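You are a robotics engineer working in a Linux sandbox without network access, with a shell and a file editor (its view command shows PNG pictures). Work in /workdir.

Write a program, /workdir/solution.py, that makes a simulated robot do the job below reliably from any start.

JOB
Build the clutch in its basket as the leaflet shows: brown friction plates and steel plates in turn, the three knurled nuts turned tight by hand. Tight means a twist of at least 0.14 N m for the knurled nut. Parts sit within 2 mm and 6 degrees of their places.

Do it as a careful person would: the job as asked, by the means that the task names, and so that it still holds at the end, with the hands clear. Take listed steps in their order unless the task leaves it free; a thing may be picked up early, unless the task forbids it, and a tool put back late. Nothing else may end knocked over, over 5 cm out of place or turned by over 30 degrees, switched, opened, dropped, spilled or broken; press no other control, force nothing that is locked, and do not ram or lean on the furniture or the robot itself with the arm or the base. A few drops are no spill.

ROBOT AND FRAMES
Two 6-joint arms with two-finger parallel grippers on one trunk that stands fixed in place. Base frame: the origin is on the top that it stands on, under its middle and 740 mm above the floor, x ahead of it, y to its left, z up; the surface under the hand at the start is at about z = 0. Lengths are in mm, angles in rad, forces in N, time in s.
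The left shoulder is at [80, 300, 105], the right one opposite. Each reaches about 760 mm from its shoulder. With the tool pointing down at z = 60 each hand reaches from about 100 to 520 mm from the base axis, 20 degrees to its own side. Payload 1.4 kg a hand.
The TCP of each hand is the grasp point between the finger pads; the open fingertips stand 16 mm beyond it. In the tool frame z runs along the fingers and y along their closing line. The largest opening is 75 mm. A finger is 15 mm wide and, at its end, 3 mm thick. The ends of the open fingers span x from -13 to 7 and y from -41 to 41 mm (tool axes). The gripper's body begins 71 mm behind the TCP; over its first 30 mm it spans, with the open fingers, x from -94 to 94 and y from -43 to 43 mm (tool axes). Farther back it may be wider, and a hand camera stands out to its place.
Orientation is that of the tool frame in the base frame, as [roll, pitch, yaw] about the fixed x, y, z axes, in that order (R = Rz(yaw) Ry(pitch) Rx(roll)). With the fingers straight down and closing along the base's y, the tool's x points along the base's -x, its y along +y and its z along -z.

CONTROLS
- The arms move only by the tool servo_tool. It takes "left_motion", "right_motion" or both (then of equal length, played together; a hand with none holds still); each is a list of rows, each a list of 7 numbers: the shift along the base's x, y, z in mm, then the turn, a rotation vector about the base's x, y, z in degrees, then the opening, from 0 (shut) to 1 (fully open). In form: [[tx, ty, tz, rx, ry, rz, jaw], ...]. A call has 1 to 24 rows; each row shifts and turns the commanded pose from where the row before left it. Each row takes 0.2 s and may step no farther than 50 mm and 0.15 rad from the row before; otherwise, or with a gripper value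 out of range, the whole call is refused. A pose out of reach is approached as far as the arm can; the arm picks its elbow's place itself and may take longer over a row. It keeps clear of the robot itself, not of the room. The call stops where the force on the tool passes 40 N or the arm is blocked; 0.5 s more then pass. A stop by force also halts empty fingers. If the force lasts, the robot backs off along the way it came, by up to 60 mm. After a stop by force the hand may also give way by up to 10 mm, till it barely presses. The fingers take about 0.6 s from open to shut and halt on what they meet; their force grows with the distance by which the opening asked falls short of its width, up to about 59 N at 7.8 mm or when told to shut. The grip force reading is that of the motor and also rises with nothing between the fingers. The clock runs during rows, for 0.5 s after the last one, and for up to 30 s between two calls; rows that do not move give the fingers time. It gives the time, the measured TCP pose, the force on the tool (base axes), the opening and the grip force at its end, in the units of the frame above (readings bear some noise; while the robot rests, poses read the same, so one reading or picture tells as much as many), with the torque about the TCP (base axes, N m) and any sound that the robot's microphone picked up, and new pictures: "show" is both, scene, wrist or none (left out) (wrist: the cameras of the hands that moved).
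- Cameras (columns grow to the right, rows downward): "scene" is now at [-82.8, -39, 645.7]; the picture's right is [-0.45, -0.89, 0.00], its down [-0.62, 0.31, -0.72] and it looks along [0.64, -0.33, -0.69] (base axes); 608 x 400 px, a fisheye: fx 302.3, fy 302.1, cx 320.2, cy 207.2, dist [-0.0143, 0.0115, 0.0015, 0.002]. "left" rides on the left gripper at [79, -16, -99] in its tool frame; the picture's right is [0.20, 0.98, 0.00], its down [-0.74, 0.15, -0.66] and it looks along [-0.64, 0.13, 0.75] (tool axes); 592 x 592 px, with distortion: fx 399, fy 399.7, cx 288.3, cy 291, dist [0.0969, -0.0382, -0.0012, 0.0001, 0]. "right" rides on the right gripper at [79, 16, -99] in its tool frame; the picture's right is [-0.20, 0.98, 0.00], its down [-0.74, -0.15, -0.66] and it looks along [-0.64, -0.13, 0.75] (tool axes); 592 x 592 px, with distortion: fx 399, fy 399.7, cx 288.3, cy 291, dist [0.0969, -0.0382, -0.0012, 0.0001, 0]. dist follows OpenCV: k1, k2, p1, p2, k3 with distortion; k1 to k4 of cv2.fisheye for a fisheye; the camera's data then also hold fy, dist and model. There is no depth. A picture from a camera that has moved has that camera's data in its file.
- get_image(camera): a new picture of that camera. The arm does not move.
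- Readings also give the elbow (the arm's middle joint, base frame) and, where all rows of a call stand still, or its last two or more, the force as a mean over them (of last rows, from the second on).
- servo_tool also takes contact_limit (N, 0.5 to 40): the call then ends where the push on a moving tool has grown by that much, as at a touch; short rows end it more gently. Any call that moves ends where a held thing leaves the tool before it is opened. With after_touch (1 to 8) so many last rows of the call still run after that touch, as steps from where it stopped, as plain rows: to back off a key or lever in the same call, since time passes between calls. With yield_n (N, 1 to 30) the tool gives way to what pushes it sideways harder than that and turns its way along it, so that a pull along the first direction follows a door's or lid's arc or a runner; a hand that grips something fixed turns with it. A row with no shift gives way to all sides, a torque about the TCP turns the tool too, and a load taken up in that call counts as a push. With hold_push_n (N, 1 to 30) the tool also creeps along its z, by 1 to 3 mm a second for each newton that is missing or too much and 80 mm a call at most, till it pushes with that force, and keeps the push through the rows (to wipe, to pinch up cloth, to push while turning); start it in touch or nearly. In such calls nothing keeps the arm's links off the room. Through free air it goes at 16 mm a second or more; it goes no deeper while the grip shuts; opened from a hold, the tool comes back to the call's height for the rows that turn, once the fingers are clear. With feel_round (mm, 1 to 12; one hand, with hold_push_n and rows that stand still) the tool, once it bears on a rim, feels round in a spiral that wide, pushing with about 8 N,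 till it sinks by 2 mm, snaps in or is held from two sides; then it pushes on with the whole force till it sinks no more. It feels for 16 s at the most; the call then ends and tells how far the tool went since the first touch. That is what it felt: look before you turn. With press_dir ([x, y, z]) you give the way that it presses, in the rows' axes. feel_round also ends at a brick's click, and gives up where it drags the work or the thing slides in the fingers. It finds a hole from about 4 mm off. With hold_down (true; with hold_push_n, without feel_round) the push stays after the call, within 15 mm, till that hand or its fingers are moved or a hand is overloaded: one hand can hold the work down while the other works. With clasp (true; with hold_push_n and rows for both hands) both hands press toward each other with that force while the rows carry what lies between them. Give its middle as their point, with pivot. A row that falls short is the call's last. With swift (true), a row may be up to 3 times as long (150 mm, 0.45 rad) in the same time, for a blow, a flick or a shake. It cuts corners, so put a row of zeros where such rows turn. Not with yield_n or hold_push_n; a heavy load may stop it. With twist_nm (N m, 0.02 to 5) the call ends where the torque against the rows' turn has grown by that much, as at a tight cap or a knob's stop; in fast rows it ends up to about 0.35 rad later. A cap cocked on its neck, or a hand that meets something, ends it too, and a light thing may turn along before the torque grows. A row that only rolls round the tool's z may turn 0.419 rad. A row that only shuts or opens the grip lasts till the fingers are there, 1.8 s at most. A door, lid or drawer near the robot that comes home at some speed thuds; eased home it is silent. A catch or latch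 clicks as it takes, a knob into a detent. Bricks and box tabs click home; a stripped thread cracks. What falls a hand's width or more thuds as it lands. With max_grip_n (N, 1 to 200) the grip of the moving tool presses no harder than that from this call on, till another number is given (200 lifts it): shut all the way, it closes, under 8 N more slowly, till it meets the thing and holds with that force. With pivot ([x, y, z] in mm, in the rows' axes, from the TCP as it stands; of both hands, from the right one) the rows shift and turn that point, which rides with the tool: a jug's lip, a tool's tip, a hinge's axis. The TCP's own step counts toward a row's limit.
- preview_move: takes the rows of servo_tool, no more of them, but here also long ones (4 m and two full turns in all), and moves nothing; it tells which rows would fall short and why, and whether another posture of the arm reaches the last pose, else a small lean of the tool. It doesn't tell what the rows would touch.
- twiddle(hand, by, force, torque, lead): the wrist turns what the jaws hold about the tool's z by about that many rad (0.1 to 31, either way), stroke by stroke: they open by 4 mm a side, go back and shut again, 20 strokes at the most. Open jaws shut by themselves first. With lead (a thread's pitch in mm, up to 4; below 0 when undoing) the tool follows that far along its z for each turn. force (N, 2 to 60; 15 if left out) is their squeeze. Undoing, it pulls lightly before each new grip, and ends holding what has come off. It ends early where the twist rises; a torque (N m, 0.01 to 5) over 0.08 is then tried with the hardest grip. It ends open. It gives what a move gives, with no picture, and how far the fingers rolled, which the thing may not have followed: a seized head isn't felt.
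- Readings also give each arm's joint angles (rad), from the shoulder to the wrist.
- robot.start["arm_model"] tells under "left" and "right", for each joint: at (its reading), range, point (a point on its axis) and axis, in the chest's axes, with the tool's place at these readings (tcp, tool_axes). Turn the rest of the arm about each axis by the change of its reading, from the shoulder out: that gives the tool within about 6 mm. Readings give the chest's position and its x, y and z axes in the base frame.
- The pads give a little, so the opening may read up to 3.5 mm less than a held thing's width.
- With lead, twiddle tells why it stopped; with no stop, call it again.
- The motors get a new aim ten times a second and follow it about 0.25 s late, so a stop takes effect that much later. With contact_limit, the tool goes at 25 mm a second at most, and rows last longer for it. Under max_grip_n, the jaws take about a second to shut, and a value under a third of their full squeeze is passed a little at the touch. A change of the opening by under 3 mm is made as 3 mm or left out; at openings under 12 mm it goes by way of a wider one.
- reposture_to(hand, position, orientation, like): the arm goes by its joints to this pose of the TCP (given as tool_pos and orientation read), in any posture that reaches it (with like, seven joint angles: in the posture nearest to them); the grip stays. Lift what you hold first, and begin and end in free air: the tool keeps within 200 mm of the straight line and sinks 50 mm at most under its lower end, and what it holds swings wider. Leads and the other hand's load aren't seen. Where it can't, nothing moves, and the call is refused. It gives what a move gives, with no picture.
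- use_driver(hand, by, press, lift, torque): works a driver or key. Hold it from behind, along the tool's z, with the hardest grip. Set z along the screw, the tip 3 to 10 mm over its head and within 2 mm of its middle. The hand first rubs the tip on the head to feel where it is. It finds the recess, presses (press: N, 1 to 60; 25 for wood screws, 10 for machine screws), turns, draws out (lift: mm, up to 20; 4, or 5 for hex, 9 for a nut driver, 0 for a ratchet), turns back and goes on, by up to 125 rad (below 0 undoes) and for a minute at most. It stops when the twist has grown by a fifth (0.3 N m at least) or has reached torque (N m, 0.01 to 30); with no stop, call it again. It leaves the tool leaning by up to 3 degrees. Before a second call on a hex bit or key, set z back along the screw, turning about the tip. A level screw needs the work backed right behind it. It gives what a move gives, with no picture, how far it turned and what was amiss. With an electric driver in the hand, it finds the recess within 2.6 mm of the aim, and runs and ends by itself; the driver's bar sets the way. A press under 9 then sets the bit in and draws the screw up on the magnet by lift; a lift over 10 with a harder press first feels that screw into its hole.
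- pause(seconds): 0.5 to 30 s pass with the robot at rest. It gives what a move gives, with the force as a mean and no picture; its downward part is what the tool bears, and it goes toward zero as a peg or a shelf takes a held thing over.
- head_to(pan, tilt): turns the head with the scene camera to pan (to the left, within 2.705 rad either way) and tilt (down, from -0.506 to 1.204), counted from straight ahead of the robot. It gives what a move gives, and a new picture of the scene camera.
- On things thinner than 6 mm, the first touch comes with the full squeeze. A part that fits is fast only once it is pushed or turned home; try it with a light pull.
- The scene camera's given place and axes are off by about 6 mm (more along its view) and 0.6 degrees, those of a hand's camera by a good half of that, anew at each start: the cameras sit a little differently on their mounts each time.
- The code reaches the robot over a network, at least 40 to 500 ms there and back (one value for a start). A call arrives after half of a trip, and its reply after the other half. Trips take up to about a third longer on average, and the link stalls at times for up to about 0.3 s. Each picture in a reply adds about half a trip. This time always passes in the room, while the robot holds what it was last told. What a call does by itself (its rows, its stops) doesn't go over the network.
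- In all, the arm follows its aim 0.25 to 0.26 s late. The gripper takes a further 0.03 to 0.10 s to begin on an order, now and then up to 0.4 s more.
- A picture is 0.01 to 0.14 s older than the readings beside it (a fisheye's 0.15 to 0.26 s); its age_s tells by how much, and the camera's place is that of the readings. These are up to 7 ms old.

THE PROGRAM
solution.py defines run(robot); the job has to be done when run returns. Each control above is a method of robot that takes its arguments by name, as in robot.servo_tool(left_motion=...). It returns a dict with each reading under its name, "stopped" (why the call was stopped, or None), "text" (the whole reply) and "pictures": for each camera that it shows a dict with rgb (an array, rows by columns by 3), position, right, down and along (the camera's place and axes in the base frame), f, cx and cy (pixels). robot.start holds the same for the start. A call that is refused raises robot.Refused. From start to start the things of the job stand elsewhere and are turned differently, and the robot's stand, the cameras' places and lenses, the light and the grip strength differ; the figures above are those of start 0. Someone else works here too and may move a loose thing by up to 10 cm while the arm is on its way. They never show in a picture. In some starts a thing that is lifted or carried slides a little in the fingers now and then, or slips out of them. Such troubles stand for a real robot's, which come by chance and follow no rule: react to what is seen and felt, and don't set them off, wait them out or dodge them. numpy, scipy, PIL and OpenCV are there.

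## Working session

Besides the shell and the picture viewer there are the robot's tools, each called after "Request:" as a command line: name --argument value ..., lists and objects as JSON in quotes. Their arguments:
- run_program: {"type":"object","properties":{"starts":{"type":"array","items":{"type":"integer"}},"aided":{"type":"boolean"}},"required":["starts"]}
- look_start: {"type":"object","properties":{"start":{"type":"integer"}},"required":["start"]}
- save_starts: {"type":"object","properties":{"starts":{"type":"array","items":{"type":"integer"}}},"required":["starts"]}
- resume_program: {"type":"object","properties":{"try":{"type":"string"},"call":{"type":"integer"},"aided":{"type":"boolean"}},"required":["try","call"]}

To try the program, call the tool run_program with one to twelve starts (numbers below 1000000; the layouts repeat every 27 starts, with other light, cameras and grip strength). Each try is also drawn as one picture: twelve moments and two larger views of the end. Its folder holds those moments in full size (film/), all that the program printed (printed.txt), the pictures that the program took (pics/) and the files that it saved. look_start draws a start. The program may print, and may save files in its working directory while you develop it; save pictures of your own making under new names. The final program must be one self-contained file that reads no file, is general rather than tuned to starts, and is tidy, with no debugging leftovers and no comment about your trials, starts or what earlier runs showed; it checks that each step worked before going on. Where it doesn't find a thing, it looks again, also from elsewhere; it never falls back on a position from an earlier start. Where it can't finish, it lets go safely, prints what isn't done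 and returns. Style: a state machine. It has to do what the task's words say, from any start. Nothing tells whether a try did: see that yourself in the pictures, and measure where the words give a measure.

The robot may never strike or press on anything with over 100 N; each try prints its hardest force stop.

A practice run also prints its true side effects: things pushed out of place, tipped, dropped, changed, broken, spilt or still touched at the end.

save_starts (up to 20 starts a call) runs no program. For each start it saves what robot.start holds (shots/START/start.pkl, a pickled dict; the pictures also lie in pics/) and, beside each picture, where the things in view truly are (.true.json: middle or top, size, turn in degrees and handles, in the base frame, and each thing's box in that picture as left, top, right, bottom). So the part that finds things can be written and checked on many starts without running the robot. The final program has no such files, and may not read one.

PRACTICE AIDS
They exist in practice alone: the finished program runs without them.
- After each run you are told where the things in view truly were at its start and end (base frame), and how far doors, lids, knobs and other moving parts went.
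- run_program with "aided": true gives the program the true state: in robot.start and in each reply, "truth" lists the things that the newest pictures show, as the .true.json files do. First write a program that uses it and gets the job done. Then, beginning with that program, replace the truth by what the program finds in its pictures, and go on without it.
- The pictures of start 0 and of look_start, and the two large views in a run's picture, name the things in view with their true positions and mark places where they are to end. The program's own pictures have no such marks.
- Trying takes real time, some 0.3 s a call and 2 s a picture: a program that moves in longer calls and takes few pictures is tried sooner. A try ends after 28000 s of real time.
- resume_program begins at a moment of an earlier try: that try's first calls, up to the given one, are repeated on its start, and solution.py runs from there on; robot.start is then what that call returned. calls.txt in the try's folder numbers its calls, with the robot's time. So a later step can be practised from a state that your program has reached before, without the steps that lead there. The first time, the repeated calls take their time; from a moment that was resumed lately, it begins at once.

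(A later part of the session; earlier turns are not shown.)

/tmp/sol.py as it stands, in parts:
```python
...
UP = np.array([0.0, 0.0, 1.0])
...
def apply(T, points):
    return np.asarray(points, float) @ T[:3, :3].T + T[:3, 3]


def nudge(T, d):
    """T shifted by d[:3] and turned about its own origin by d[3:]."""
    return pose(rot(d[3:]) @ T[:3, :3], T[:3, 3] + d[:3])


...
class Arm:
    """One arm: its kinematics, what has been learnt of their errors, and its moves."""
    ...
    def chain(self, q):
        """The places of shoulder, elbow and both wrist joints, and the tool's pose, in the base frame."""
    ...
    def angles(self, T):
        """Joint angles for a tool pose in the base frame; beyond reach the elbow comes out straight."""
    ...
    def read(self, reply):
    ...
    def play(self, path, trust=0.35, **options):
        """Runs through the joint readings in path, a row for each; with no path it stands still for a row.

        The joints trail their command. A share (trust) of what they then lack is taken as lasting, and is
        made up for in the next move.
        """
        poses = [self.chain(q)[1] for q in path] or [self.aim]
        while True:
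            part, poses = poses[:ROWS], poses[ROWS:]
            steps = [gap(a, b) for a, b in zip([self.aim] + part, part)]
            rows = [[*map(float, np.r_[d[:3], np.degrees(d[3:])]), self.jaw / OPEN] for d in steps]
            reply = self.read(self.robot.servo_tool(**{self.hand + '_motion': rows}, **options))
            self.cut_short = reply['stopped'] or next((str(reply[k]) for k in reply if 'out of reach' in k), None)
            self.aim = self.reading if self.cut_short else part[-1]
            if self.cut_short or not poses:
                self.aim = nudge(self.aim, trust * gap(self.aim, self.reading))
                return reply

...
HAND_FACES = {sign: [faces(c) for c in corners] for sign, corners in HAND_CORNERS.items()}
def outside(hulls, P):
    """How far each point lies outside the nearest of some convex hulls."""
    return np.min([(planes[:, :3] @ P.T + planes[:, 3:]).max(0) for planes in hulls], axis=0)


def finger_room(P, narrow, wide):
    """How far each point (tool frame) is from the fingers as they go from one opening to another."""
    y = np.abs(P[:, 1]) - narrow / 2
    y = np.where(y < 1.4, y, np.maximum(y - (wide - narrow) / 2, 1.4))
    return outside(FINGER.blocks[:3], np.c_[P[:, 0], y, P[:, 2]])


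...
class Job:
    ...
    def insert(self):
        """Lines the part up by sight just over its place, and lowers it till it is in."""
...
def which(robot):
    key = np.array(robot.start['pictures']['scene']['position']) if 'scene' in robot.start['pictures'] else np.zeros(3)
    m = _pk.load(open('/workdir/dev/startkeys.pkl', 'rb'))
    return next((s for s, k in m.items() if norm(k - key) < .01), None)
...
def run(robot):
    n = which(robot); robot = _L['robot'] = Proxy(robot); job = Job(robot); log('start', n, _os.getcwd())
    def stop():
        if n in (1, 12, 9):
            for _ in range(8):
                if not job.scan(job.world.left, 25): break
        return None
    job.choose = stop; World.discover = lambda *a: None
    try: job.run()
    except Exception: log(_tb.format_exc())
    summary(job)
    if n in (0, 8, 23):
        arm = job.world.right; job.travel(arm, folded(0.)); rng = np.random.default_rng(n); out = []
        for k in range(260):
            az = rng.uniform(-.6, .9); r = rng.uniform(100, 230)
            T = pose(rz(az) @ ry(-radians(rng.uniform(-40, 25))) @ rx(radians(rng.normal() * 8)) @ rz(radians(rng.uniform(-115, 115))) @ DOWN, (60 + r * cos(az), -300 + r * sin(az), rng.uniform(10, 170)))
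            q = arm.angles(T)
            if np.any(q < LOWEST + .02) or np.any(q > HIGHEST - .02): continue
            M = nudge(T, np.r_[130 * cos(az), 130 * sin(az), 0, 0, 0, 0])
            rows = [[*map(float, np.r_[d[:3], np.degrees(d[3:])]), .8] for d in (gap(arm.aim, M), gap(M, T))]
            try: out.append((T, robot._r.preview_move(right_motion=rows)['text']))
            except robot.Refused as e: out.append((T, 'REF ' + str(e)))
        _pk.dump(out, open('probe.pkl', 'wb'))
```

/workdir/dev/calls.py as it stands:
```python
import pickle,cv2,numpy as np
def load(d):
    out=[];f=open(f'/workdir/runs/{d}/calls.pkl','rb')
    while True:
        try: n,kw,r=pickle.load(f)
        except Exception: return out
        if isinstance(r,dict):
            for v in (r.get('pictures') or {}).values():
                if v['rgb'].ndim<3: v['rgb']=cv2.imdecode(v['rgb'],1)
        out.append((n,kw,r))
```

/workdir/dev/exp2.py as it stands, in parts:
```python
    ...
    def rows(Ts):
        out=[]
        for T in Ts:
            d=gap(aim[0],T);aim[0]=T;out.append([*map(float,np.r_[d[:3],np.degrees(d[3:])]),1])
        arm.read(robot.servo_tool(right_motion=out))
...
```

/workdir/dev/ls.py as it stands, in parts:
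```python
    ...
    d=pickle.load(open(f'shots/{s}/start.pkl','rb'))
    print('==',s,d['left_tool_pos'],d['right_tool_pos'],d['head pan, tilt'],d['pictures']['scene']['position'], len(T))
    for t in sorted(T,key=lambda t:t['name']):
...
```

Request:
run_program --starts '[0,1,4,8,9,11,12,15,16,19,23,14]'

```text
start 0: the program ran to its end; ended at 107 s after 238 calls; force stops 0; side effects: none; picture: runs/012_start0/film.png
truly, at the start (base frame, mm): friction plate middle [75.0, -126.0, 2.0], turned -98.0 degrees; steel clutch plate middle [180.0, -505.0, 13.0], turned -86.0 degrees; friction plate middle [180.0, -365.0, 14.0], turned -96.0 degrees; steel clutch plate middle [320.0, -35.0, 13.0], turned -78.0 degrees; friction plate middle [180.0, 105.0, 14.0], turned -102.0 degrees; steel clutch plate middle [320.0, -365.0, 13.0], turned -70.0 degrees; friction plate middle [323.0, 103.0, 14.0], turned -104.0 degrees; pressure plate middle [338.0, -468.0, 20.0], turned -152.0 degrees; release bearing middle [401.0, -183.0, 5.0], turned -53.0 degrees; clutch spring middle [406.0, -136.0, 14.0], turned 3.0 degrees; clutch spring middle [119.0, 15.0, 14.0], turned 69.0 degrees; clutch spring middle [458.0, -202.0, 14.0], turned -147.0 degrees; knurled nut middle [459.0, -260.0, 7.0], turned 174.0 degrees; knurled nut middle [382.0, -263.0, 7.0], turned -65.0 degrees; clutch basket middle [290.0, -200.0, 55.0], turned -90.0 degrees; leaflet middle [607.0, -159.0, 133.0], turned -90.0 degrees
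truly, at the end (base frame, mm): friction plate middle [75.0, -126.0, 2.0], turned -98.0 degrees; steel clutch plate middle [180.0, -505.0, 13.0], turned -86.0 degrees; friction plate middle [180.0, -365.0, 14.0], turned -96.0 degrees; steel clutch plate middle [320.0, -35.0, 13.0], turned -78.0 degrees; friction plate middle [180.0, 105.0, 14.0], turned -102.0 degrees; steel clutch plate middle [320.0, -365.0, 13.0], turned -70.0 degrees; friction plate middle [323.0, 103.0, 14.0], turned -104.0 degrees; pressure plate middle [338.0, -468.0, 20.0], turned -152.0 degrees; release bearing middle [401.0, -183.0, 5.0], turned -53.0 degrees; clutch spring middle [406.0, -136.0, 14.0], turned 3.0 degrees; clutch spring middle [119.0, 15.0, 14.0], turned 69.0 degrees; clutch spring middle [458.0, -202.0, 14.0], turned -147.0 degrees; spring retainer middle [425.0, -85.0, 22.0], turned -90.0 degrees; knurled nut middle [459.0, -260.0, 7.0], turned 174.0 degrees; knurled nut middle [382.0, -263.0, 7.0], turned -65.0 degrees; knurled nut middle [526.0, -416.0, 7.0], turned 151.0 degrees
Not done: 4 x friction plate, 3 x steel plate, 1 x pressure plate, 1 x release bearing, 1 x lifter pin, 3 x spring, 3 x spring retainer, 3 x knurled nut
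calls 34 cpu 7 MB 132 todo 19

start 1: the program ran to its end; ended at 107 s after 43 calls; force stops 0; side effects: none; picture: runs/012_start1/film.png
truly, at the start (base frame, mm): friction plate middle [180.0, 65.0, 14.0], turned -90.0 degrees; steel clutch plate middle [180.0, -405.0, 13.0], turned -86.0 degrees; friction plate middle [180.0, -265.0, 14.0], turned -96.0 degrees; steel clutch plate middle [320.0, 65.0, 13.0], turned -78.0 degrees; friction plate middle [180.0, 205.0, 14.0], turned -102.0 degrees; steel clutch plate middle [320.0, -265.0, 13.0], turned -70.0 degrees; friction plate middle [320.0, 205.0, 14.0], turned -108.0 degrees; pressure plate middle [320.0, -481.0, 17.0], turned -155.0 degrees; release bearing middle [329.0, -207.0, 13.0], turned 99.0 degrees; clutch spring middle [408.0, -48.0, 14.0], turned -3.0 degrees; clutch spring middle [541.0, 278.0, 14.0], turned -103.0 degrees; clutch spring middle [180.0, 321.0, 14.0], turned 114.0 degrees; knurled nut middle [433.0, -170.0, 7.0], turned 153.0 degrees; knurled nut middle [432.0, -287.0, 19.0], turned 164.0 degrees; knurled nut middle [481.0, -345.0, 7.0], turned 142.0 degrees; clutch basket middle [290.0, -100.0, 55.0], turned -90.0 degrees
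truly, at the end (base frame, mm): friction plate middle [180.0, 65.0, 14.0], turned -90.0 degrees; steel clutch plate middle [180.0, -405.0, 13.0], turned -86.0 degrees; friction plate middle [180.0, -265.0, 14.0], turned -96.0 degrees; steel clutch plate middle [320.0, 65.0, 13.0], turned -78.0 degrees; friction plate middle [180.0, 205.0, 14.0], turned -102.0 degrees; steel clutch plate middle [320.0, -265.0, 13.0], turned -70.0 degrees; friction plate middle [320.0, 205.0, 14.0], turned -108.0 degrees; pressure plate middle [320.0, -481.0, 17.0], turned -155.0 degrees; release bearing middle [329.0, -207.0, 13.0], turned 99.0 degrees; clutch spring middle [408.0, -48.0, 14.0], turned -3.0 degrees; clutch spring middle [541.0, 278.0, 14.0], turned -103.0 degrees; clutch spring middle [180.0, 321.0, 14.0], turned 114.0 degrees; knurled nut middle [433.0, -170.0, 7.0], turned 153.0 degrees; knurled nut middle [432.0, -287.0, 19.0], turned 164.0 degrees; knurled nut middle [481.0, -345.0, 7.0], turned 142.0 degrees
Trouble: the right arm did not get through: row 7 (row 7: joint 2 at its end (1 is at the shoulder); short by 12.0 mm and 0.122 rad)
Trouble: the right arm did not get through: row 5 (row 5: the arm would meet the robot's body; short by 5.0 mm and 0.035 rad)
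Not done: 4 x friction plate, 3 x steel plate, 1 x pressure plate, 1 x release bearing, 1 x lifter pin, 3 x spring, 3 x spring retainer, 3 x knurled nut
calls 43 cpu 9 MB 132 todo 19

start 4: the program ran to its end; ended at 75 s after 36 calls; force stops 0; side effects: none; picture: runs/012_start4/film.png
truly, at the start (base frame, mm): friction plate middle [260.0, -291.0, 2.0], turned -51.0 degrees; steel clutch plate middle [555.0, -513.0, 13.0], turned -41.0 degrees; friction plate middle [456.0, -414.0, 14.0], turned -51.0 degrees; steel clutch plate middle [322.0, -81.0, 13.0], turned -33.0 degrees; friction plate middle [124.0, -81.0, 14.0], turned -57.0 degrees; steel clutch plate middle [555.0, -315.0, 13.0], turned -25.0 degrees; friction plate middle [223.0, 18.0, 14.0], turned -63.0 degrees; pressure plate middle [631.0, -450.0, 23.0], turned -171.0 degrees; release bearing middle [471.0, -398.0, 14.0], turned -17.0 degrees; clutch spring middle [442.0, 28.0, 14.0], turned 0.0 degrees; clutch spring middle [388.0, 189.0, 14.0], turned -76.0 degrees; clutch spring middle [225.0, 209.0, 14.0], turned 66.0 degrees; knurled nut middle [471.0, -117.0, 7.0], turned -144.0 degrees; knurled nut middle [613.0, -254.0, 19.0], turned 31.0 degrees; clutch basket middle [417.0, -219.0, 55.0], turned -45.0 degrees; leaflet middle [624.0, 31.0, 133.0], turned -44.0 degrees
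truly, at the end (base frame, mm): friction plate middle [260.0, -291.0, 2.0], turned -51.0 degrees; steel clutch plate middle [555.0, -513.0, 13.0], turned -41.0 degrees; friction plate middle [456.0, -414.0, 14.0], turned -51.0 degrees; steel clutch plate middle [322.0, -81.0, 13.0], turned -33.0 degrees; friction plate middle [124.0, -81.0, 14.0], turned -57.0 degrees; steel clutch plate middle [555.0, -315.0, 13.0], turned -25.0 degrees; friction plate middle [223.0, 18.0, 14.0], turned -63.0 degrees; pressure plate middle [631.0, -450.0, 23.0], turned -171.0 degrees; release bearing middle [471.0, -398.0, 14.0], turned -17.0 degrees; clutch spring middle [442.0, 28.0, 14.0], turned 0.0 degrees; clutch spring middle [388.0, 189.0, 14.0], turned -76.0 degrees; clutch spring middle [225.0, 209.0, 14.0], turned 66.0 degrees; clutch basket middle [417.0, -219.0, 55.0], turned -45.0 degrees
Trouble: the right arm did not get through: row 16 (row 16: joint 2 at its end (1 is at the shoulder); short by 4.0 mm and 0.035 rad)
Not done: 4 x friction plate, 3 x steel plate, 1 x pressure plate, 1 x release bearing, 1 x lifter pin, 3 x spring, 3 x spring retainer, 3 x knurled nut
calls 36 cpu 7 MB 132 todo 19

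start 8: the program ran to its end; ended at 148 s after 228 calls; force stops 0; side effects: none; picture: runs/012_start8/film.png
truly, at the start (base frame, mm): friction plate middle [180.0, 65.0, 14.0], turned -90.0 degrees; friction plate middle [180.0, -265.0, 14.0], turned -96.0 degrees; steel clutch plate middle [320.0, 65.0, 13.0], turned -78.0 degrees; friction plate middle [180.0, 205.0, 14.0], turned -102.0 degrees; steel clutch plate middle [320.0, -265.0, 13.0], turned -70.0 degrees; friction plate middle [327.0, 206.0, 14.0], turned -108.0 degrees; pressure plate middle [298.0, -346.0, 23.0], turned 103.0 degrees; release bearing middle [481.0, -358.0, 5.0], turned -175.0 degrees; lifter pin middle [478.0, -289.0, 10.0], turned -90.0 degrees; clutch spring middle [435.0, 329.0, 14.0], turned -17.0 degrees; clutch spring middle [522.0, 162.0, 14.0], turned 134.0 degrees; clutch spring middle [433.0, -38.0, 14.0], turned -42.0 degrees; knurled nut middle [481.0, -82.0, 7.0], turned 43.0 degrees; knurled nut middle [338.0, -246.0, 12.0], turned -132.0 degrees; knurled nut middle [393.0, -295.0, 9.0], turned -78.0 degrees; clutch basket middle [290.0, -100.0, 55.0], turned -90.0 degrees
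truly, at the end (base frame, mm): friction plate middle [180.0, 65.0, 14.0], turned -90.0 degrees; steel clutch plate middle [180.0, -405.0, 13.0], turned -86.0 degrees; friction plate middle [180.0, -265.0, 14.0], turned -96.0 degrees; steel clutch plate middle [320.0, 65.0, 13.0], turned -78.0 degrees; friction plate middle [180.0, 205.0, 14.0], turned -102.0 degrees; steel clutch plate middle [320.0, -265.0, 13.0], turned -70.0 degrees; friction plate middle [327.0, 206.0, 14.0], turned -108.0 degrees; pressure plate middle [298.0, -346.0, 23.0], turned 103.0 degrees; release bearing middle [481.0, -358.0, 5.0], turned -175.0 degrees; lifter pin middle [478.0, -289.0, 10.0], turned -90.0 degrees; clutch spring middle [435.0, 329.0, 14.0], turned -17.0 degrees; clutch spring middle [522.0, 162.0, 14.0], turned 134.0 degrees; clutch spring middle [433.0, -38.0, 14.0], turned -42.0 degrees; knurled nut middle [481.0, -82.0, 7.0], turned 43.0 degrees; knurled nut middle [338.0, -246.0, 12.0], turned -132.0 degrees; knurled nut middle [393.0, -295.0, 9.0], turned -78.0 degrees
Not done: 4 x friction plate, 3 x steel plate, 1 x pressure plate, 1 x release bearing, 1 x lifter pin, 3 x spring, 3 x spring retainer, 3 x knurled nut
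calls 32 cpu 6 MB 132 todo 19

start 9: the program ran to its end; ended at 91 s after 42 calls; force stops 0; side effects: none; picture: runs/012_start9/film.png
truly, at the start (base frame, mm): friction plate middle [180.0, 65.0, 14.0], turned -90.0 degrees; steel clutch plate middle [180.0, -405.0, 13.0], turned -86.0 degrees; friction plate middle [180.0, -265.0, 14.0], turned -96.0 degrees; steel clutch plate middle [320.0, 65.0, 13.0], turned -78.0 degrees; friction plate middle [180.0, 205.0, 14.0], turned -102.0 degrees; steel clutch plate middle [320.0, -265.0, 13.0], turned -70.0 degrees; friction plate middle [320.0, 205.0, 14.0], turned -108.0 degrees; pressure plate middle [272.0, -346.0, 19.0], turned 65.0 degrees; release bearing middle [404.0, -56.0, 5.0], turned -1.0 degrees; clutch spring middle [369.0, 378.0, 14.0], turned 145.0 degrees; clutch spring middle [541.0, 158.0, 14.0], turned 76.0 degrees; clutch spring middle [557.0, 330.0, 14.0], turned -155.0 degrees; knurled nut middle [425.0, -130.0, 7.0], turned 98.0 degrees; knurled nut middle [390.0, -276.0, 10.0], turned 32.0 degrees; knurled nut middle [425.0, -315.0, 17.0], turned -90.0 degrees; clutch basket middle [290.0, -100.0, 55.0], turned -90.0 degrees
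truly, at the end (base frame, mm): friction plate middle [180.0, 65.0, 14.0], turned -90.0 degrees; steel clutch plate middle [180.0, -405.0, 13.0], turned -86.0 degrees; friction plate middle [180.0, -265.0, 14.0], turned -96.0 degrees; steel clutch plate middle [320.0, 65.0, 13.0], turned -78.0 degrees; friction plate middle [180.0, 205.0, 14.0], turned -102.0 degrees; steel clutch plate middle [320.0, -265.0, 13.0], turned -70.0 degrees; friction plate middle [320.0, 205.0, 14.0], turned -108.0 degrees; pressure plate middle [272.0, -346.0, 19.0], turned 65.0 degrees; release bearing middle [404.0, -56.0, 5.0], turned -1.0 degrees; clutch spring middle [369.0, 378.0, 14.0], turned 145.0 degrees; clutch spring middle [557.0, 330.0, 14.0], turned -155.0 degrees; knurled nut middle [425.0, -130.0, 7.0], turned 98.0 degrees; knurled nut middle [390.0, -276.0, 10.0], turned 32.0 degrees; knurled nut middle [425.0, -315.0, 17.0], turned -90.0 degrees
Not done: 4 x friction plate, 3 x steel plate, 1 x pressure plate, 1 x release bearing, 1 x lifter pin, 3 x spring, 3 x spring retainer, 3 x knurled nut
calls 42 cpu 9 MB 131 todo 19

start 11: the program ran to its end; ended at 70 s after 31 calls; force stops 0; side effects: none; picture: runs/012_start11/film.png
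truly, at the start (base frame, mm): friction plate middle [125.0, -38.0, 2.0], turned -91.0 degrees; steel clutch plate middle [180.0, -405.0, 13.0], turned -86.0 degrees; friction plate middle [180.0, -265.0, 14.0], turned -96.0 degrees; steel clutch plate middle [320.0, 65.0, 13.0], turned -78.0 degrees; friction plate middle [180.0, 205.0, 14.0], turned -102.0 degrees; steel clutch plate middle [320.0, -265.0, 13.0], turned -70.0 degrees; friction plate middle [320.0, 205.0, 14.0], turned -108.0 degrees; pressure plate middle [299.0, -370.0, 20.0], turned -87.0 degrees; release bearing middle [159.0, -162.0, 5.0], turned -21.0 degrees; lifter pin middle [384.0, -449.0, 7.0], turned -90.0 degrees; clutch spring middle [519.0, 227.0, 14.0], turned 23.0 degrees; clutch spring middle [273.0, 314.0, 14.0], turned -9.0 degrees; clutch spring middle [403.0, -130.0, 14.0], turned 94.0 degrees; knurled nut middle [440.0, -139.0, 7.0], turned 74.0 degrees; knurled nut middle [399.0, -79.0, 7.0], turned 77.0 degrees; knurled nut middle [545.0, -323.0, 7.0], turned 42.0 degrees
truly, at the end (base frame, mm): friction plate middle [125.0, -38.0, 2.0], turned -91.0 degrees; steel clutch plate middle [180.0, -405.0, 13.0], turned -86.0 degrees; friction plate middle [180.0, -265.0, 14.0], turned -96.0 degrees; steel clutch plate middle [320.0, 65.0, 13.0], turned -78.0 degrees; friction plate middle [180.0, 205.0, 14.0], turned -102.0 degrees; steel clutch plate middle [320.0, -265.0, 13.0], turned -70.0 degrees; friction plate middle [320.0, 205.0, 14.0], turned -108.0 degrees; release bearing middle [159.0, -162.0, 5.0], turned -21.0 degrees; clutch spring middle [519.0, 227.0, 14.0], turned 23.0 degrees; spring retainer middle [425.0, 115.0, 22.0], turned -90.0 degrees; clutch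 spring middle [273.0, 314.0, 14.0], turned -9.0 degrees; spring retainer middle [425.0, 65.0, 22.0], turned -90.0 degrees; clutch spring middle [403.0, -130.0, 14.0], turned 94.0 degrees; spring retainer middle [425.0, 15.0, 22.0], turned -90.0 degrees; knurled nut middle [399.0, -79.0, 7.0], turned 77.0 degrees; clutch basket middle [290.0, -100.0, 55.0], turned -90.0 degrees
Not done: 4 x friction plate, 3 x steel plate, 1 x pressure plate, 1 x release bearing, 1 x lifter pin, 3 x spring, 3 x spring retainer, 3 x knurled nut
calls 31 cpu 7 MB 132 todo 19

start 12: the program ran to its end; ended at 79 s after 35 calls; force stops 0; side effects: none; picture: runs/012_start12/film.png
truly, at the start (base frame, mm): friction plate middle [180.0, 65.0, 14.0], turned -90.0 degrees; steel clutch plate middle [180.0, -405.0, 13.0], turned -86.0 degrees; friction plate middle [181.0, -268.0, 26.0], turned -98.0 degrees; steel clutch plate middle [320.0, 65.0, 13.0], turned -78.0 degrees; friction plate middle [180.0, 205.0, 14.0], turned -102.0 degrees; steel clutch plate middle [320.0, -265.0, 13.0], turned -70.0 degrees; friction plate middle [320.0, 205.0, 14.0], turned -108.0 degrees; pressure plate middle [259.0, -329.0, 19.0], turned 69.0 degrees; release bearing middle [407.0, -271.0, 17.0], turned -157.0 degrees; clutch spring middle [535.0, 273.0, 14.0], turned -65.0 degrees; clutch spring middle [473.0, 4.0, 14.0], turned 84.0 degrees; clutch spring middle [463.0, 350.0, 14.0], turned -54.0 degrees; knurled nut middle [404.0, -181.0, 9.0], turned -29.0 degrees; knurled nut middle [333.0, -238.0, 12.0], turned 165.0 degrees; knurled nut middle [521.0, -297.0, 7.0], turned 177.0 degrees; clutch basket middle [290.0, -100.0, 55.0], turned -90.0 degrees
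truly, at the end (base frame, mm): friction plate middle [180.0, 65.0, 14.0], turned -90.0 degrees; steel clutch plate middle [180.0, -405.0, 13.0], turned -86.0 degrees; friction plate middle [181.0, -268.0, 26.0], turned -98.0 degrees; steel clutch plate middle [320.0, 65.0, 13.0], turned -78.0 degrees; friction plate middle [180.0, 205.0, 14.0], turned -102.0 degrees; steel clutch plate middle [320.0, -265.0, 13.0], turned -70.0 degrees; friction plate middle [320.0, 205.0, 14.0], turned -108.0 degrees; pressure plate middle [259.0, -329.0, 19.0], turned 69.0 degrees; release bearing middle [407.0, -271.0, 17.0], turned -157.0 degrees; lifter pin middle [350.0, -508.0, 10.0], turned 42.0 degrees; clutch spring middle [535.0, 273.0, 14.0], turned -65.0 degrees; knurled nut middle [333.0, -238.0, 12.0], turned 165.0 degrees; clutch basket middle [290.0, -100.0, 55.0], turned -90.0 degrees
Trouble: the right arm did not get through: row 8 (row 8: the arm would meet the other arm; short by 8.0 mm and 0.017 rad)
Not done: 4 x friction plate, 3 x steel plate, 1 x pressure plate, 1 x release bearing, 1 x lifter pin, 3 x spring, 3 x spring retainer, 3 x knurled nut
calls 35 cpu 9 MB 133 todo 19

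start 15: the program ran to its end; ended at 81 s after 37 calls; force stops 0; side effects: none; picture: runs/012_start15/film.png
truly, at the start (base frame, mm): friction plate middle [225.0, -319.0, 2.0], turned -78.0 degrees; steel clutch plate middle [555.0, -513.0, 13.0], turned -41.0 degrees; friction plate middle [456.0, -414.0, 14.0], turned -51.0 degrees; steel clutch plate middle [322.0, -81.0, 13.0], turned -33.0 degrees; friction plate middle [124.0, -81.0, 14.0], turned -57.0 degrees; steel clutch plate middle [555.0, -315.0, 13.0], turned -25.0 degrees; friction plate middle [223.0, 18.0, 14.0], turned -63.0 degrees; pressure plate middle [628.0, -416.0, 21.0], turned 47.0 degrees; release bearing middle [551.0, -372.0, 13.0], turned -145.0 degrees; lifter pin middle [577.0, -110.0, 10.0], turned 134.0 degrees; clutch spring middle [334.0, 152.0, 14.0], turned -18.0 degrees; clutch spring middle [367.0, 110.0, 14.0], turned -5.0 degrees; clutch spring middle [123.0, 108.0, 14.0], turned -148.0 degrees; knurled nut middle [495.0, -81.0, 7.0], turned 87.0 degrees; knurled nut middle [644.0, -179.0, 7.0], turned -96.0 degrees; knurled nut middle [744.0, -220.0, 7.0], turned 10.0 degrees
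truly, at the end (base frame, mm): friction plate middle [225.0, -319.0, 2.0], turned -78.0 degrees; steel clutch plate middle [555.0, -513.0, 13.0], turned -41.0 degrees; friction plate middle [456.0, -414.0, 14.0], turned -51.0 degrees; steel clutch plate middle [322.0, -81.0, 13.0], turned -33.0 degrees; friction plate middle [124.0, -81.0, 14.0], turned -57.0 degrees; steel clutch plate middle [555.0, -315.0, 13.0], turned -25.0 degrees; friction plate middle [223.0, 18.0, 14.0], turned -63.0 degrees; pressure plate middle [628.0, -416.0, 21.0], turned 47.0 degrees; clutch spring middle [334.0, 152.0, 14.0], turned -18.0 degrees; clutch spring middle [367.0, 110.0, 14.0], turned -5.0 degrees; clutch spring middle [123.0, 108.0, 14.0], turned -148.0 degrees; knurled nut middle [495.0, -81.0, 7.0], turned 87.0 degrees; knurled nut middle [644.0, -179.0, 7.0], turned -96.0 degrees; clutch basket middle [417.0, -219.0, 55.0], turned -45.0 degrees
Not done: 4 x friction plate, 3 x steel plate, 1 x pressure plate, 1 x release bearing, 1 x lifter pin, 3 x spring, 3 x spring retainer, 3 x knurled nut
calls 37 cpu 8 MB 131 todo 19

start 16: the program ran to its end; ended at 73 s after 33 calls; force stops 0; side effects: none; picture: runs/012_start16/film.png
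truly, at the start (base frame, mm): friction plate middle [250.0, -333.0, 2.0], turned -45.0 degrees; steel clutch plate middle [555.0, -513.0, 13.0], turned -41.0 degrees; friction plate middle [456.0, -414.0, 14.0], turned -51.0 degrees; steel clutch plate middle [320.0, -80.0, 13.0], turned -38.0 degrees; friction plate middle [124.0, -81.0, 14.0], turned -57.0 degrees; steel clutch plate middle [555.0, -315.0, 13.0], turned -25.0 degrees; friction plate middle [223.0, 18.0, 14.0], turned -63.0 degrees; pressure plate middle [626.0, -486.0, 23.0], turned 158.0 degrees; release bearing middle [497.0, -503.0, 13.0], turned -87.0 degrees; clutch spring middle [196.0, 154.0, 14.0], turned -132.0 degrees; spring retainer middle [361.0, 28.0, 22.0], turned -45.0 degrees; clutch spring middle [155.0, 126.0, 14.0], turned -115.0 degrees; clutch spring middle [477.0, -95.0, 14.0], turned -63.0 degrees; leaflet middle [623.0, 19.0, 133.0], turned -44.0 degrees
truly, at the end (base frame, mm): friction plate middle [250.0, -333.0, 2.0], turned -45.0 degrees; friction plate middle [456.0, -414.0, 14.0], turned -51.0 degrees; steel clutch plate middle [320.0, -80.0, 13.0], turned -38.0 degrees; friction plate middle [124.0, -81.0, 14.0], turned -57.0 degrees; steel clutch plate middle [555.0, -315.0, 13.0], turned -25.0 degrees; friction plate middle [223.0, 18.0, 14.0], turned -63.0 degrees; clutch spring middle [196.0, 154.0, 14.0], turned -132.0 degrees; spring retainer middle [361.0, 28.0, 22.0], turned -45.0 degrees; clutch spring middle [155.0, 126.0, 14.0], turned -115.0 degrees; clutch spring middle [477.0, -95.0, 14.0], turned -63.0 degrees; knurled nut middle [658.0, -358.0, 7.0], turned 8.0 degrees; clutch basket middle [417.0, -219.0, 55.0], turned -45.0 degrees;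 small spares bin middle [957.0, -316.0, 38.0], turned -44.0 degrees; leaflet middle [623.0, 19.0, 133.0], turned -44.0 degrees; small spares bin middle [1042.0, -401.0, 38.0], turned -46.0 degrees
Not done: 4 x friction plate, 3 x steel plate, 1 x pressure plate, 1 x release bearing, 1 x lifter pin, 3 x spring, 3 x spring retainer, 3 x knurled nut
calls 33 cpu 7 MB 131 todo 19

start 19: the program ran to its end; ended at 71 s after 33 calls; force stops 0; side effects: none; picture: runs/012_start19/film.png
truly, at the start (base frame, mm): friction plate middle [220.0, -232.0, 3.0], turned -52.0 degrees; steel clutch plate middle [555.0, -513.0, 13.0], turned -41.0 degrees; friction plate middle [456.0, -415.0, 14.0], turned -51.0 degrees; steel clutch plate middle [322.0, -81.0, 13.0], turned -33.0 degrees; friction plate middle [124.0, -81.0, 14.0], turned -57.0 degrees; steel clutch plate middle [555.0, -315.0, 13.0], turned -25.0 degrees; friction plate middle [223.0, 18.0, 14.0], turned -63.0 degrees; pressure plate middle [730.0, -433.0, 16.0], turned 47.0 degrees; release bearing middle [331.0, -410.0, 5.0], turned -152.0 degrees; lifter pin middle [795.0, -350.0, 7.0], turned 136.0 degrees; clutch spring middle [147.0, 148.0, 14.0], turned 99.0 degrees; clutch spring middle [74.0, 108.0, 14.0], turned -48.0 degrees; clutch spring middle [316.0, 170.0, 14.0], turned -89.0 degrees; knurled nut middle [679.0, -274.0, 19.0], turned 152.0 degrees; knurled nut middle [758.0, -247.0, 7.0], turned 58.0 degrees; clutch basket middle [417.0, -219.0, 55.0], turned -45.0 degrees
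truly, at the end (base frame, mm): friction plate middle [220.0, -232.0, 3.0], turned -52.0 degrees; steel clutch plate middle [555.0, -513.0, 13.0], turned -41.0 degrees; friction plate middle [456.0, -415.0, 14.0], turned -51.0 degrees; steel clutch plate middle [322.0, -81.0, 13.0], turned -33.0 degrees; friction plate middle [124.0, -81.0, 14.0], turned -57.0 degrees; steel clutch plate middle [555.0, -315.0, 13.0], turned -25.0 degrees; friction plate middle [223.0, 18.0, 14.0], turned -63.0 degrees; release bearing middle [331.0, -410.0, 5.0], turned -152.0 degrees; clutch spring middle [147.0, 148.0, 14.0], turned 99.0 degrees; spring retainer middle [361.0, 28.0, 22.0], turned -45.0 degrees; clutch spring middle [74.0, 108.0, 14.0], turned -48.0 degrees; spring retainer middle [396.0, -7.0, 22.0], turned -45.0 degrees; clutch spring middle [316.0, 170.0, 14.0], turned -89.0 degrees; spring retainer middle [431.0, -42.0, 22.0], turned -45.0 degrees; knurled nut middle [474.0, -114.0, 7.0], turned 84.0 degrees; knurled nut middle [679.0, -274.0, 19.0], turned 152.0 degrees
Not done: 4 x friction plate, 3 x steel plate, 1 x pressure plate, 1 x release bearing, 1 x lifter pin, 3 x spring, 3 x spring retainer, 3 x knurled nut
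calls 33 cpu 7 MB 132 todo 19

start 23: the program ran to its end; ended at 81 s after 218 calls; force stops 0; side effects: none; picture: runs/012_start23/film.png
truly, at the start (base frame, mm): friction plate middle [180.0, 65.0, 14.0], turned -90.0 degrees; steel clutch plate middle [180.0, -405.0, 13.0], turned -86.0 degrees; friction plate middle [180.0, -265.0, 14.0], turned -96.0 degrees; steel clutch plate middle [320.0, 65.0, 13.0], turned -78.0 degrees; friction plate middle [180.0, 205.0, 14.0], turned -102.0 degrees; steel clutch plate middle [320.0, -265.0, 13.0], turned -70.0 degrees; friction plate middle [320.0, 205.0, 14.0], turned -108.0 degrees; pressure plate middle [285.0, -376.0, 19.0], turned 30.0 degrees; release bearing middle [305.0, -280.0, 14.0], turned 88.0 degrees; clutch spring middle [465.0, 351.0, 14.0], turned 12.0 degrees; clutch spring middle [547.0, 259.0, 14.0], turned 142.0 degrees; clutch spring middle [404.0, -154.0, 14.0], turned 112.0 degrees; knurled nut middle [449.0, -155.0, 7.0], turned 130.0 degrees; knurled nut middle [480.0, -301.0, 7.0], turned -18.0 degrees; knurled nut middle [385.0, -355.0, 7.0], turned -84.0 degrees; clutch basket middle [290.0, -100.0, 55.0], turned -90.0 degrees
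truly, at the end (base frame, mm): friction plate middle [180.0, 65.0, 14.0], turned -90.0 degrees; steel clutch plate middle [180.0, -405.0, 13.0], turned -86.0 degrees; friction plate middle [180.0, -265.0, 14.0], turned -96.0 degrees; steel clutch plate middle [320.0, 65.0, 13.0], turned -78.0 degrees; friction plate middle [180.0, 205.0, 14.0], turned -102.0 degrees; steel clutch plate middle [320.0, -265.0, 13.0], turned -70.0 degrees; friction plate middle [320.0, 205.0, 14.0], turned -108.0 degrees; pressure plate middle [285.0, -376.0, 19.0], turned 30.0 degrees; release bearing middle [305.0, -280.0, 14.0], turned 88.0 degrees; lifter pin middle [421.0, -533.0, 10.0], turned 110.0 degrees; clutch spring middle [465.0, 351.0, 14.0], turned 12.0 degrees; clutch spring middle [547.0, 259.0, 14.0], turned 142.0 degrees; clutch spring middle [404.0, -154.0, 14.0], turned 112.0 degrees; knurled nut middle [449.0, -155.0, 7.0], turned 130.0 degrees; knurled nut middle [480.0, -301.0, 7.0], turned -18.0 degrees; knurled nut middle [385.0, -355.0, 7.0], turned -84.0 degrees
Trouble: the right arm did not get through: row 8 (row 8: the arm would meet the other arm; short by 24.0 mm and 0.052 rad)
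Not done: 4 x friction plate, 3 x steel plate, 1 x pressure plate, 1 x release bearing, 1 x lifter pin, 3 x spring, 3 x spring retainer, 3 x knurled nut
calls 26 cpu 6 MB 131 todo 19

start 14: the program ran to its end; ended at 85 s after 40 calls; force stops 0; side effects: none; picture: runs/012_start14/film.png
truly, at the start (base frame, mm): friction plate middle [257.0, -304.0, 2.0], turned -42.0 degrees; steel clutch plate middle [555.0, -513.0, 13.0], turned -41.0 degrees; friction plate middle [456.0, -414.0, 14.0], turned -51.0 degrees; steel clutch plate middle [322.0, -81.0, 13.0], turned -33.0 degrees; friction plate middle [124.0, -81.0, 14.0], turned -57.0 degrees; steel clutch plate middle [555.0, -315.0, 13.0], turned -25.0 degrees; friction plate middle [226.0, 21.0, 14.0], turned -62.0 degrees; pressure plate middle [613.0, -483.0, 19.0], turned 166.0 degrees; lifter pin middle [759.0, -298.0, 10.0], turned 174.0 degrees; clutch spring middle [85.0, 29.0, 14.0], turned -98.0 degrees; clutch spring middle [399.0, 59.0, 14.0], turned -89.0 degrees; clutch spring middle [316.0, 228.0, 14.0], turned -157.0 degrees; knurled nut middle [571.0, -152.0, 7.0], turned 85.0 degrees; knurled nut middle [749.0, -242.0, 7.0], turned -68.0 degrees; clutch basket middle [417.0, -219.0, 55.0], turned -45.0 degrees; leaflet middle [635.0, 13.0, 133.0], turned -47.0 degrees
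truly, at the end (base frame, mm): friction plate middle [257.0, -304.0, 2.0], turned -42.0 degrees; friction plate middle [456.0, -414.0, 14.0], turned -51.0 degrees; steel clutch plate middle [322.0, -81.0, 13.0], turned -33.0 degrees; friction plate middle [124.0, -81.0, 14.0], turned -57.0 degrees; steel clutch plate middle [555.0, -315.0, 13.0], turned -25.0 degrees; friction plate middle [226.0, 21.0, 14.0], turned -62.0 degrees; pressure plate middle [613.0, -483.0, 19.0], turned 166.0 degrees; release bearing middle [310.0, -507.0, 5.0], turned 72.0 degrees; lifter pin middle [759.0, -298.0, 10.0], turned 174.0 degrees; clutch spring middle [85.0, 29.0, 14.0], turned -98.0 degrees; clutch spring middle [399.0, 59.0, 14.0], turned -89.0 degrees; clutch spring middle [316.0, 228.0, 14.0], turned -157.0 degrees; knurled nut middle [749.0, -242.0, 7.0], turned -68.0 degrees; clutch basket middle [417.0, -219.0, 55.0], turned -45.0 degrees; small spares bin middle [957.0, -316.0, 38.0], turned -44.0 degrees; leaflet middle [635.0, 13.0, 133.0], turned -47.0 degrees
Not done: 4 x friction plate, 3 x steel plate, 1 x pressure plate, 1 x release bearing, 1 x lifter pin, 3 x spring, 3 x spring retainer, 3 x knurled nut
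calls 40 cpu 7 MB 131 todo 19
```

```bash
cd /workdir; head -3 runs/012_start0/log.txt; cat > /tmp/p.py <<'E'
import sys,pickle,re,collections; sys.path.insert(0,'/workdir/dev')
import sol; from sol import *
from calls import load
np.set_printoptions(precision=2,suppress=True,linewidth=170)
P=[p for n in(0,8,23) for p in pickle.load(open(f'/workdir/runs/012_start{n}/probe.pkl','rb'))]
print(len(P)); print(collections.Counter(re.sub(r'[\d.]+','#',t)[:150] for _,t in P).most_common(7))
for n in (1,4,12,23):
    c=load(f'012_start{n}')
    class R: start=c[0][2]
    a=Arm(R,'right')
    for i,(nm,kw,r) in enumerate(c):
        k=[k for k in r if 'out of reach' in k]
        if k:
            a.read(c[i-1][2]);q0=a.q;T=a.reading
            for row in kw.get('right_motion',[]): T=nudge(T,np.r_[row[:3],radians(row[3:6])])
            a.read(r);print(n,i,str(r[k[0]])[:60],q0,a.angles(T),a.q,a.reading[:3,3],r['left_tool_pos'],r['left_elbow'],r['head pan, tilt'])
E
python /tmp/p.py
```

```text
#0 t0 c1 start 0 /workdir/runs/012_start0
#0 t0 c1 == prepare  
#3 t9 c4    kit 0.58 n2742 shift 5.5 -18.8 -2.6
589
[('every row is in reach', 436), ("right hand would fall short: row # (row #: the arm would meet the robot's body; short by # mm and # rad; no clear posture reaches the last pose from h", 58), ('right hand would fall short: row # (row #: joint # at its end (# is at the shoulder); short by # mm and # rad; another posture of the arm reaches the ', 52), ('right hand would fall short: row #, # (row #: joint # at its end (# is at the shoulder); short by # mm and # rad; another posture of the arm reaches t', 42), ('right hand would fall short: row # (row #: joint # at its end (# is at the shoulder); short by # mm and # rad; no clear posture reaches the last pose ', 1)]
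1 33 row 7 (row 7: joint 2 at its end (1 is at the shoulder); sho [ 1.28 -0.8   2.23  1.38  1.54  0.74] [0.78 0.1  1.56 1.35 1.54 1.52] [-1.84 -0.56  2.32  2.45  1.56 -2.38] [  49.1 -231.1  198.4] [36.8, 485.4, 211.0] [68.9, 230.1, 353.1] [0.162, 0.983]
1 34 row 5 (row 5: the arm would meet the robot's body; short by  [-1.84 -0.56  2.32  2.45  1.56 -2.38] [ 1.42 -0.47  1.92  2.61  1.57  2.77] [ 1.31 -1.03  2.33  1.35  1.55  0.75] [  52.9 -196.6  137.6] [36.8, 485.5, 211.0] [68.9, 230.1, 353.1] [0.162, 0.983]
4 36 row 16 (row 16: joint 2 at its end (1 is at the shoulder); s [1.19 0.27 1.37 1.27 1.59 0.01] [ 1.97 -0.62  2.19  1.14  1.62 -0.71] [-1.19 -0.5   2.27  2.74  1.52  2.44] [  62.9 -210.5  265.6] [35.5, 484.2, 211.1] [69.1, 228.1, 351.9] [-0.387, 1.054]
12 24 row 8 (row 8: the arm would meet the other arm; short by 8.0 [ 0.91  0.92  0.6   0.99  1.58 -0.74] [1.39 0.56 1.04 1.13 1.56 0.03] [1.38 0.57 1.04 1.12 1.56 0.  ] [146.6 158.4 140.2] [35.7, 486.6, 209.1] [68.8, 230.2, 353.0] [-0.148, 1.061]
12 25 row 5 (row 5: the arm would meet the other arm; short by 6.0 [1.38 0.57 1.04 1.12 1.56 0.  ] [1.38 0.66 0.7  1.37 1.56 0.  ] [1.38 0.62 0.83 1.28 1.56 0.01] [146.  158.5 173.7] [35.7, 486.6, 209.0] [68.8, 230.2, 353.0] [-0.148, 1.061]
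23 25 row 8 (row 8: the arm would meet the other arm; short by 24. [0.92 0.92 0.57 0.99 1.6  0.08] [1.42 0.53 1.06 1.09 1.6  0.08] [1.38 0.58 1.01 1.09 1.6  0.08] [152.6 169.7 146.9] [35.2, 485.9, 210.6] [69.0, 230.0, 352.9] [-0.265, 0.878]
23 26 row 4 (row 4: the arm would meet the other arm; short by 7.0 [1.38 0.58 1.01 1.09 1.6  0.08] [1.38 0.67 0.66 1.34 1.6  0.08] [1.38 0.6  0.87 1.2  1.6  0.08] [153.7 167.9 173.3] [35.3, 485.9, 210.6] [69.0, 230.0, 352.9] [-0.265, 0.878]
```

```bash
cd /workdir; cat > /tmp/p.py <<'E'
import sys,pickle,re,collections; sys.path.insert(0,'/workdir/dev')
import sol; from sol import *
from calls import load
import matplotlib; matplotlib.use('Agg')
E
cat > /tmp/p.py <<'E'
import sys,pickle,re,collections; sys.path.insert(0,'/workdir/dev')
import sol; from sol import *
from calls import load
np.set_printoptions(precision=2,suppress=True,linewidth=170)
P=[p for n in(0,8,23) for p in pickle.load(open(f'/workdir/runs/012_start{n}/probe.pkl','rb'))]
class R: start=load('012_start0')[0][2]
a=Arm(R,'right');rows=[]
for T,t in P:
    q=a.angles(T);J=a.chain(q)[0];sp=np.linspace(0,1,12)[:,None]
    col=a.foot-sp*105*UP;up=J[0]+sp*(J[1]-J[0]);fo=J[1]+sp*(J[2]-J[1])
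    d=lambda X,h:outside([HAND_FACES[1][h]],apply(inv(T),X)).min()
    f=finger_room(apply(inv(T),col),60,60).min()
    c=0 if 'every' in t else 1 if 'body' in t else 2
    rows.append((c,norm((J[3]-a.foot)[:2]),d(col,0),d(col,1),d(up,0),d(up,1),f,*q,T[2,3]))
A=np.array(rows)
print('joint-end: wrist r',np.percentile(A[A[:,0]==2,1],[0,25,50,75,100]),collections.Counter(re.findall(r'joint \d',t)[0] for _,t in P if 'its end' in t))
print('ok wrist r',np.percentile(A[A[:,0]==0,1],[0,1,5,25]))
B=A[A[:,0]==2];print(B[np.argsort(-B[:,1])][:6])
print([t for _,t in P if 'its end' in t][:2])
m=A[:,2:7]
for c in(0,1):
    B=A[A[:,0]==c];k=B[:,2:7].min(1);o=np.argsort(k if c==0 else -k);print('class',c);print(B[o[:14]][:,[1,2,3,4,5,6,8,9,13]])
E
python /tmp/p.py
```

```text
joint-end: wrist r [187.02 251.7  267.14 284.89 340.83] Counter({'joint 4': 95})
ok wrist r [ 60.85  88.54 116.71 157.73]
[[  2.   340.83 178.52 171.54 194.58  67.86 160.3   -0.04   0.55   1.76   1.37   1.55   0.17  25.49]
 [  2.   333.13 143.18 146.08 131.11 130.86 132.47   0.68   0.55   1.82   1.34   1.65  -0.79  12.91]
 [  2.   327.41 179.71 183.97 168.35  69.11 170.25   0.27   0.37   1.76   1.39   1.44  -0.46  63.78]
 [  2.   324.21 177.62 162.44 197.96  66.23 175.18  -0.66   0.44   1.86   1.28   1.49   0.02  26.92]
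 [  2.   318.98 144.53 159.69 132.42 144.59 131.31   0.79   0.42   1.8    1.49   1.54  -1.04  53.97]
 [  2.   318.68 162.32 187.83 156.98 185.7  148.04  -0.04   0.44   1.81   1.5    1.53  -1.45  41.19]]
['right hand would fall short: row 1 (row 1: joint 4 at its end (1 is at the shoulder); short by 38.0 mm and 0.192 rad; another posture of the arm reaches the last pose)', 'right hand would fall short: row 1 (row 1: joint 4 at its end (1 is at the shoulder); short by 19.0 mm and 0.087 rad; another posture of the arm reaches the last pose)']
class 0
[[214.32 103.18  74.47  97.99  22.35  81.47  -0.02   2.29  48.99]
 [147.34 126.72  61.58 107.24  22.97 129.79  -0.56   2.32  98.65]
 [138.63 109.31  60.77  90.85  24.74 112.4   -0.6    2.32 103.46]
 [101.3   82.34  89.1   74.93  26.04  85.54  -0.74   2.25 132.31]
 [186.2  129.71  71.92 110.97  28.05 132.8   -0.32   2.3   71.97]
 [203.51  98.18  94.95  84.    28.28  85.13  -0.17   2.21  82.36]
 [165.58 147.37  59.2  128.26  29.03 150.07  -0.5    2.35  84.03]
 [211.6  106.61  85.28  98.23  29.25  89.16  -0.1    2.24  67.7 ]
 [224.45 102.63  95.17  91.54  29.62  80.16   0.01   2.21  63.  ]
 [127.8   83.02  98.92  74.63  29.71  85.38  -0.59   2.22 131.13]
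 [206.    98.79  75.26  91.7   30.04  80.58  -0.07   2.3   54.08]
 [122.69  97.57  46.61  79.18  30.05 100.45  -0.71   2.37 114.07]
 [183.95  95.29  96.97  78.55  30.21  85.81  -0.29   2.22  98.26]
 [197.17 100.24  90.16  85.71  30.9   84.01  -0.18   2.25  78.57]]
class 1
[[113.59  82.36 108.34  64.52  92.66  61.75  -0.73   2.73  30.38]
 [111.89  82.96 113.62  63.86  95.81  61.37  -0.72   2.71  27.9 ]
 [152.85  67.88  99.62  59.14  95.96  58.29  -0.29   2.52  18.48]
 [ 41.53  61.42  89.97  57.6   82.6   59.08  -1.03   2.32 136.94]
 [112.76  75.73 100.73  56.3   81.3   64.24  -0.68   2.49  70.72]
 [116.57  81.28 106.28  61.72  86.72  55.78  -0.65   2.7   22.3 ]
 [ 91.28  72.72 103.17  55.54  88.68  57.11  -0.82   2.52  90.83]
 [102.83  73.58  98.58  55.26  80.26  66.79  -0.75   2.42  92.69]
 [190.33  86.26 104.8   57.19  77.46  54.84  -0.12   2.3   72.73]
 [ 97.32  60.07  87.53  54.4   75.56  57.68  -0.74   2.4  103.04]
 [187.14  58.53  75.34  53.17  65.84  56.42  -0.2    2.33  59.76]
 [130.13  70.35  98.7   52.9   79.1   60.31  -0.58   2.46  64.41]
 [138.94  75.18  92.16  58.26  78.07  52.88  -0.52   2.55  36.43]
 [152.45  63.26  94.18  53.84  88.54  51.81  -0.27   2.52  21.43]]
```

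```bash
cd /workdir; cat >> /tmp/p.py <<'E'
print('----')
ok=A[A[:,0]==0];bad=A[A[:,0]==1]
print(np.sort(ok[:,2:7],0)[:6])
for th in ([66,40,66,24,62],[66,44,65,28,60],[70,45,68,30,63]):
    print(th,'ok rejected',(ok[:,2:7]<th).any(1).sum(),'bad accepted',(~(bad[:,2:7]<th).any(1)).sum())
print(bad[~(bad[:,2:7]<[66,40,66,24,62]).any(1)][:,[1,2,3,4,5,6,8,9,10,11,12,13]])
E
python /tmp/p.py | sed -n '/----/,$p'
```

```text
----
[[57.68 38.86 39.35 22.35 48.71]
 [59.95 41.81 46.07 22.97 50.14]
 [61.06 42.14 46.22 24.74 51.03]
 [64.1  43.96 48.95 26.04 52.37]
 [64.32 44.74 49.73 28.05 53.09]
 [64.71 45.71 50.01 28.28 53.39]]
[66, 40, 66, 24, 62] ok rejected 47 bad accepted 1
[66, 44, 65, 28, 60] ok rejected 41 bad accepted 1
[70, 45, 68, 30, 63] ok rejected 64 bad accepted 1
[[156.   115.28  48.6   97.18  38.33 117.22  -0.5    2.62   0.72   1.71   0.28  19.48]]
```

```bash
cd /workdir; python - <<'E'
import sys; sys.path.insert(0,'dev')
from calls import load
for n,i in((1,33),(4,36)):
    c=load(f'012_start{n}'); print(c[i][2]['right_joint angles'])
m=c[0][2]['arm_model']['right']; print({k:(v if k in('tcp',) else '') for k,v in m.items()})
for k,v in m.items():
    if isinstance(v,list) and isinstance(v[0],dict): print([j['range'] for j in v])
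E
```

```text
[1.299, -1.531, 0.0, 2.229, 1.375, 1.58, 0.766]
[1.955, -1.529, 0.0, 2.173, 1.136, 1.618, -0.7]
{'at': '', 'range': '', 'point': '', 'axis': '', 'slides': '', 'tcp': [398.4, -296.6, 15.6], 'tool_axes': ''}
```

```bash
cd /workdir; ls runs/012_start4 runs/012_start4/pics | head -40; grep -h kit runs/012_start*/log.txt | awk '{print $5}' | sort -n | awk '{a[NR]=$1} END{print NR,a[1],a[2],a[3],a[int(NR*.05)],a[int(NR*.1)],a[int(NR*.5)]}'; grep kit runs/012_start19/log.txt | cut -c1-70;  grep kit runs/012_start12/log.txt | cut -c1-70
```

```text
runs/012_start4:
calls.pkl
calls.txt
film
film.png
log.txt
pics
printed.txt
solution.py

runs/012_start4/pics:
000_left.json
000_left.png
000_right.json
000_right.png
000_scene.json
000_scene.png
004_right.json
004_right.png
007_right.json
007_right.png
009_right.json
009_right.png
012_right.json
012_right.png
014_right.json
014_right.png
017_right.json
017_right.png
019_right.json
019_right.png
022_right.json
022_right.png
024_right.json
024_right.png
027_right.json
027_right.png
029_right.json
029_right.png
032_right.json
214 0.00 0.32 0.34 0.45 0.48 0.55
#3 t9 c4    kit 0.52 n3028 shift 19.1 12.3 8.5
#3 t9 c4    kit 0.52 n3028 shift 0.3 -0.2 -0.3
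#5 t14 c4    kit 0.50 n2521 shift -0.3 -1.6 -1.6
#7 t18 c4    kit 0.52 n2674 shift -0.7 0.6 0.2
#9 t21 c5    kit 0.53 n1024 shift -3.5 -2.0 0.8
#11 t25 c5    kit 0.55 n787 shift -0.0 0.9 2.7
#13 t29 c5    kit 0.49 n2161 shift -1.5 -1.3 -0.1
#15 t33 c5    kit 0.54 n289 shift -0.4 -1.3 1.0
#17 t39 c6    kit 0.70 n78 shift 0.7 0.8 2.9
#19 t42 c6    kit 0.55 n520 shift 0.4 0.3 0.8
#21 t45 c6    kit 0.54 n921 shift 0.3 -0.0 -0.1
#23 t48 c6    kit 0.58 n203 shift 1.3 0.5 2.6
#25 t52 c6    kit 0.53 n1718 shift -1.6 0.2 -0.2
#27 t57 c6    kit 0.56 n691 shift 1.3 -0.2 0.5
#29 t64 c7    kit 0.48 n188 shift -0.9 0.0 0.1
#31 t68 c7    kit 0.60 n205 shift 0.5 -0.9 0.5
#33 t71 c7    kit 0.51 n2201 shift -0.2 0.4 0.1
#3 t9 c4    kit 0.57 n2837 shift -4.5 -7.1 -1.2
#3 t9 c4    kit 0.57 n2837 shift 0.1 -0.0 0.0
#5 t12 c4    kit 0.55 n2632 shift -0.6 0.1 0.1
#7 t17 c4    kit 0.55 n2553 shift -2.0 1.8 -1.2
#9 t20 c5    kit 0.58 n736 shift 0.2 -0.9 -0.6
#11 t23 c5    kit 0.57 n901 shift -1.1 0.3 1.7
#13 t26 c5    kit 0.59 n257 shift 0.3 1.7 1.2
#15 t29 c5    kit 0.56 n1034 shift -1.6 0.0 0.1
#17 t35 c6    kit 0.48 n553 shift 0.4 0.4 -0.1
#19 t39 c6    kit 0.70 n164 shift 0.1 0.7 0.8
#21 t43 c6    kit 0.56 n2587 shift -0.4 -0.2 -0.1
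#23 t47 c6    kit 0.66 n161 shift -0.7 -0.4 1.1
#29 t66 c8    kit 0.57 n3042 shift -7.5 -12.6 2.6
#29 t66 c8    kit 0.57 n3042 shift 0.2 -0.1 -0.0
#31 t70 c8    kit 0.57 n2615 shift -0.7 -1.1 1.0
#33 t76 c9    kit 0.56 n2923 shift 1.1 0.2 0.5
#35 t79 c9    kit 0.47 n1007 shift -0.1 -2.2 2.9
```

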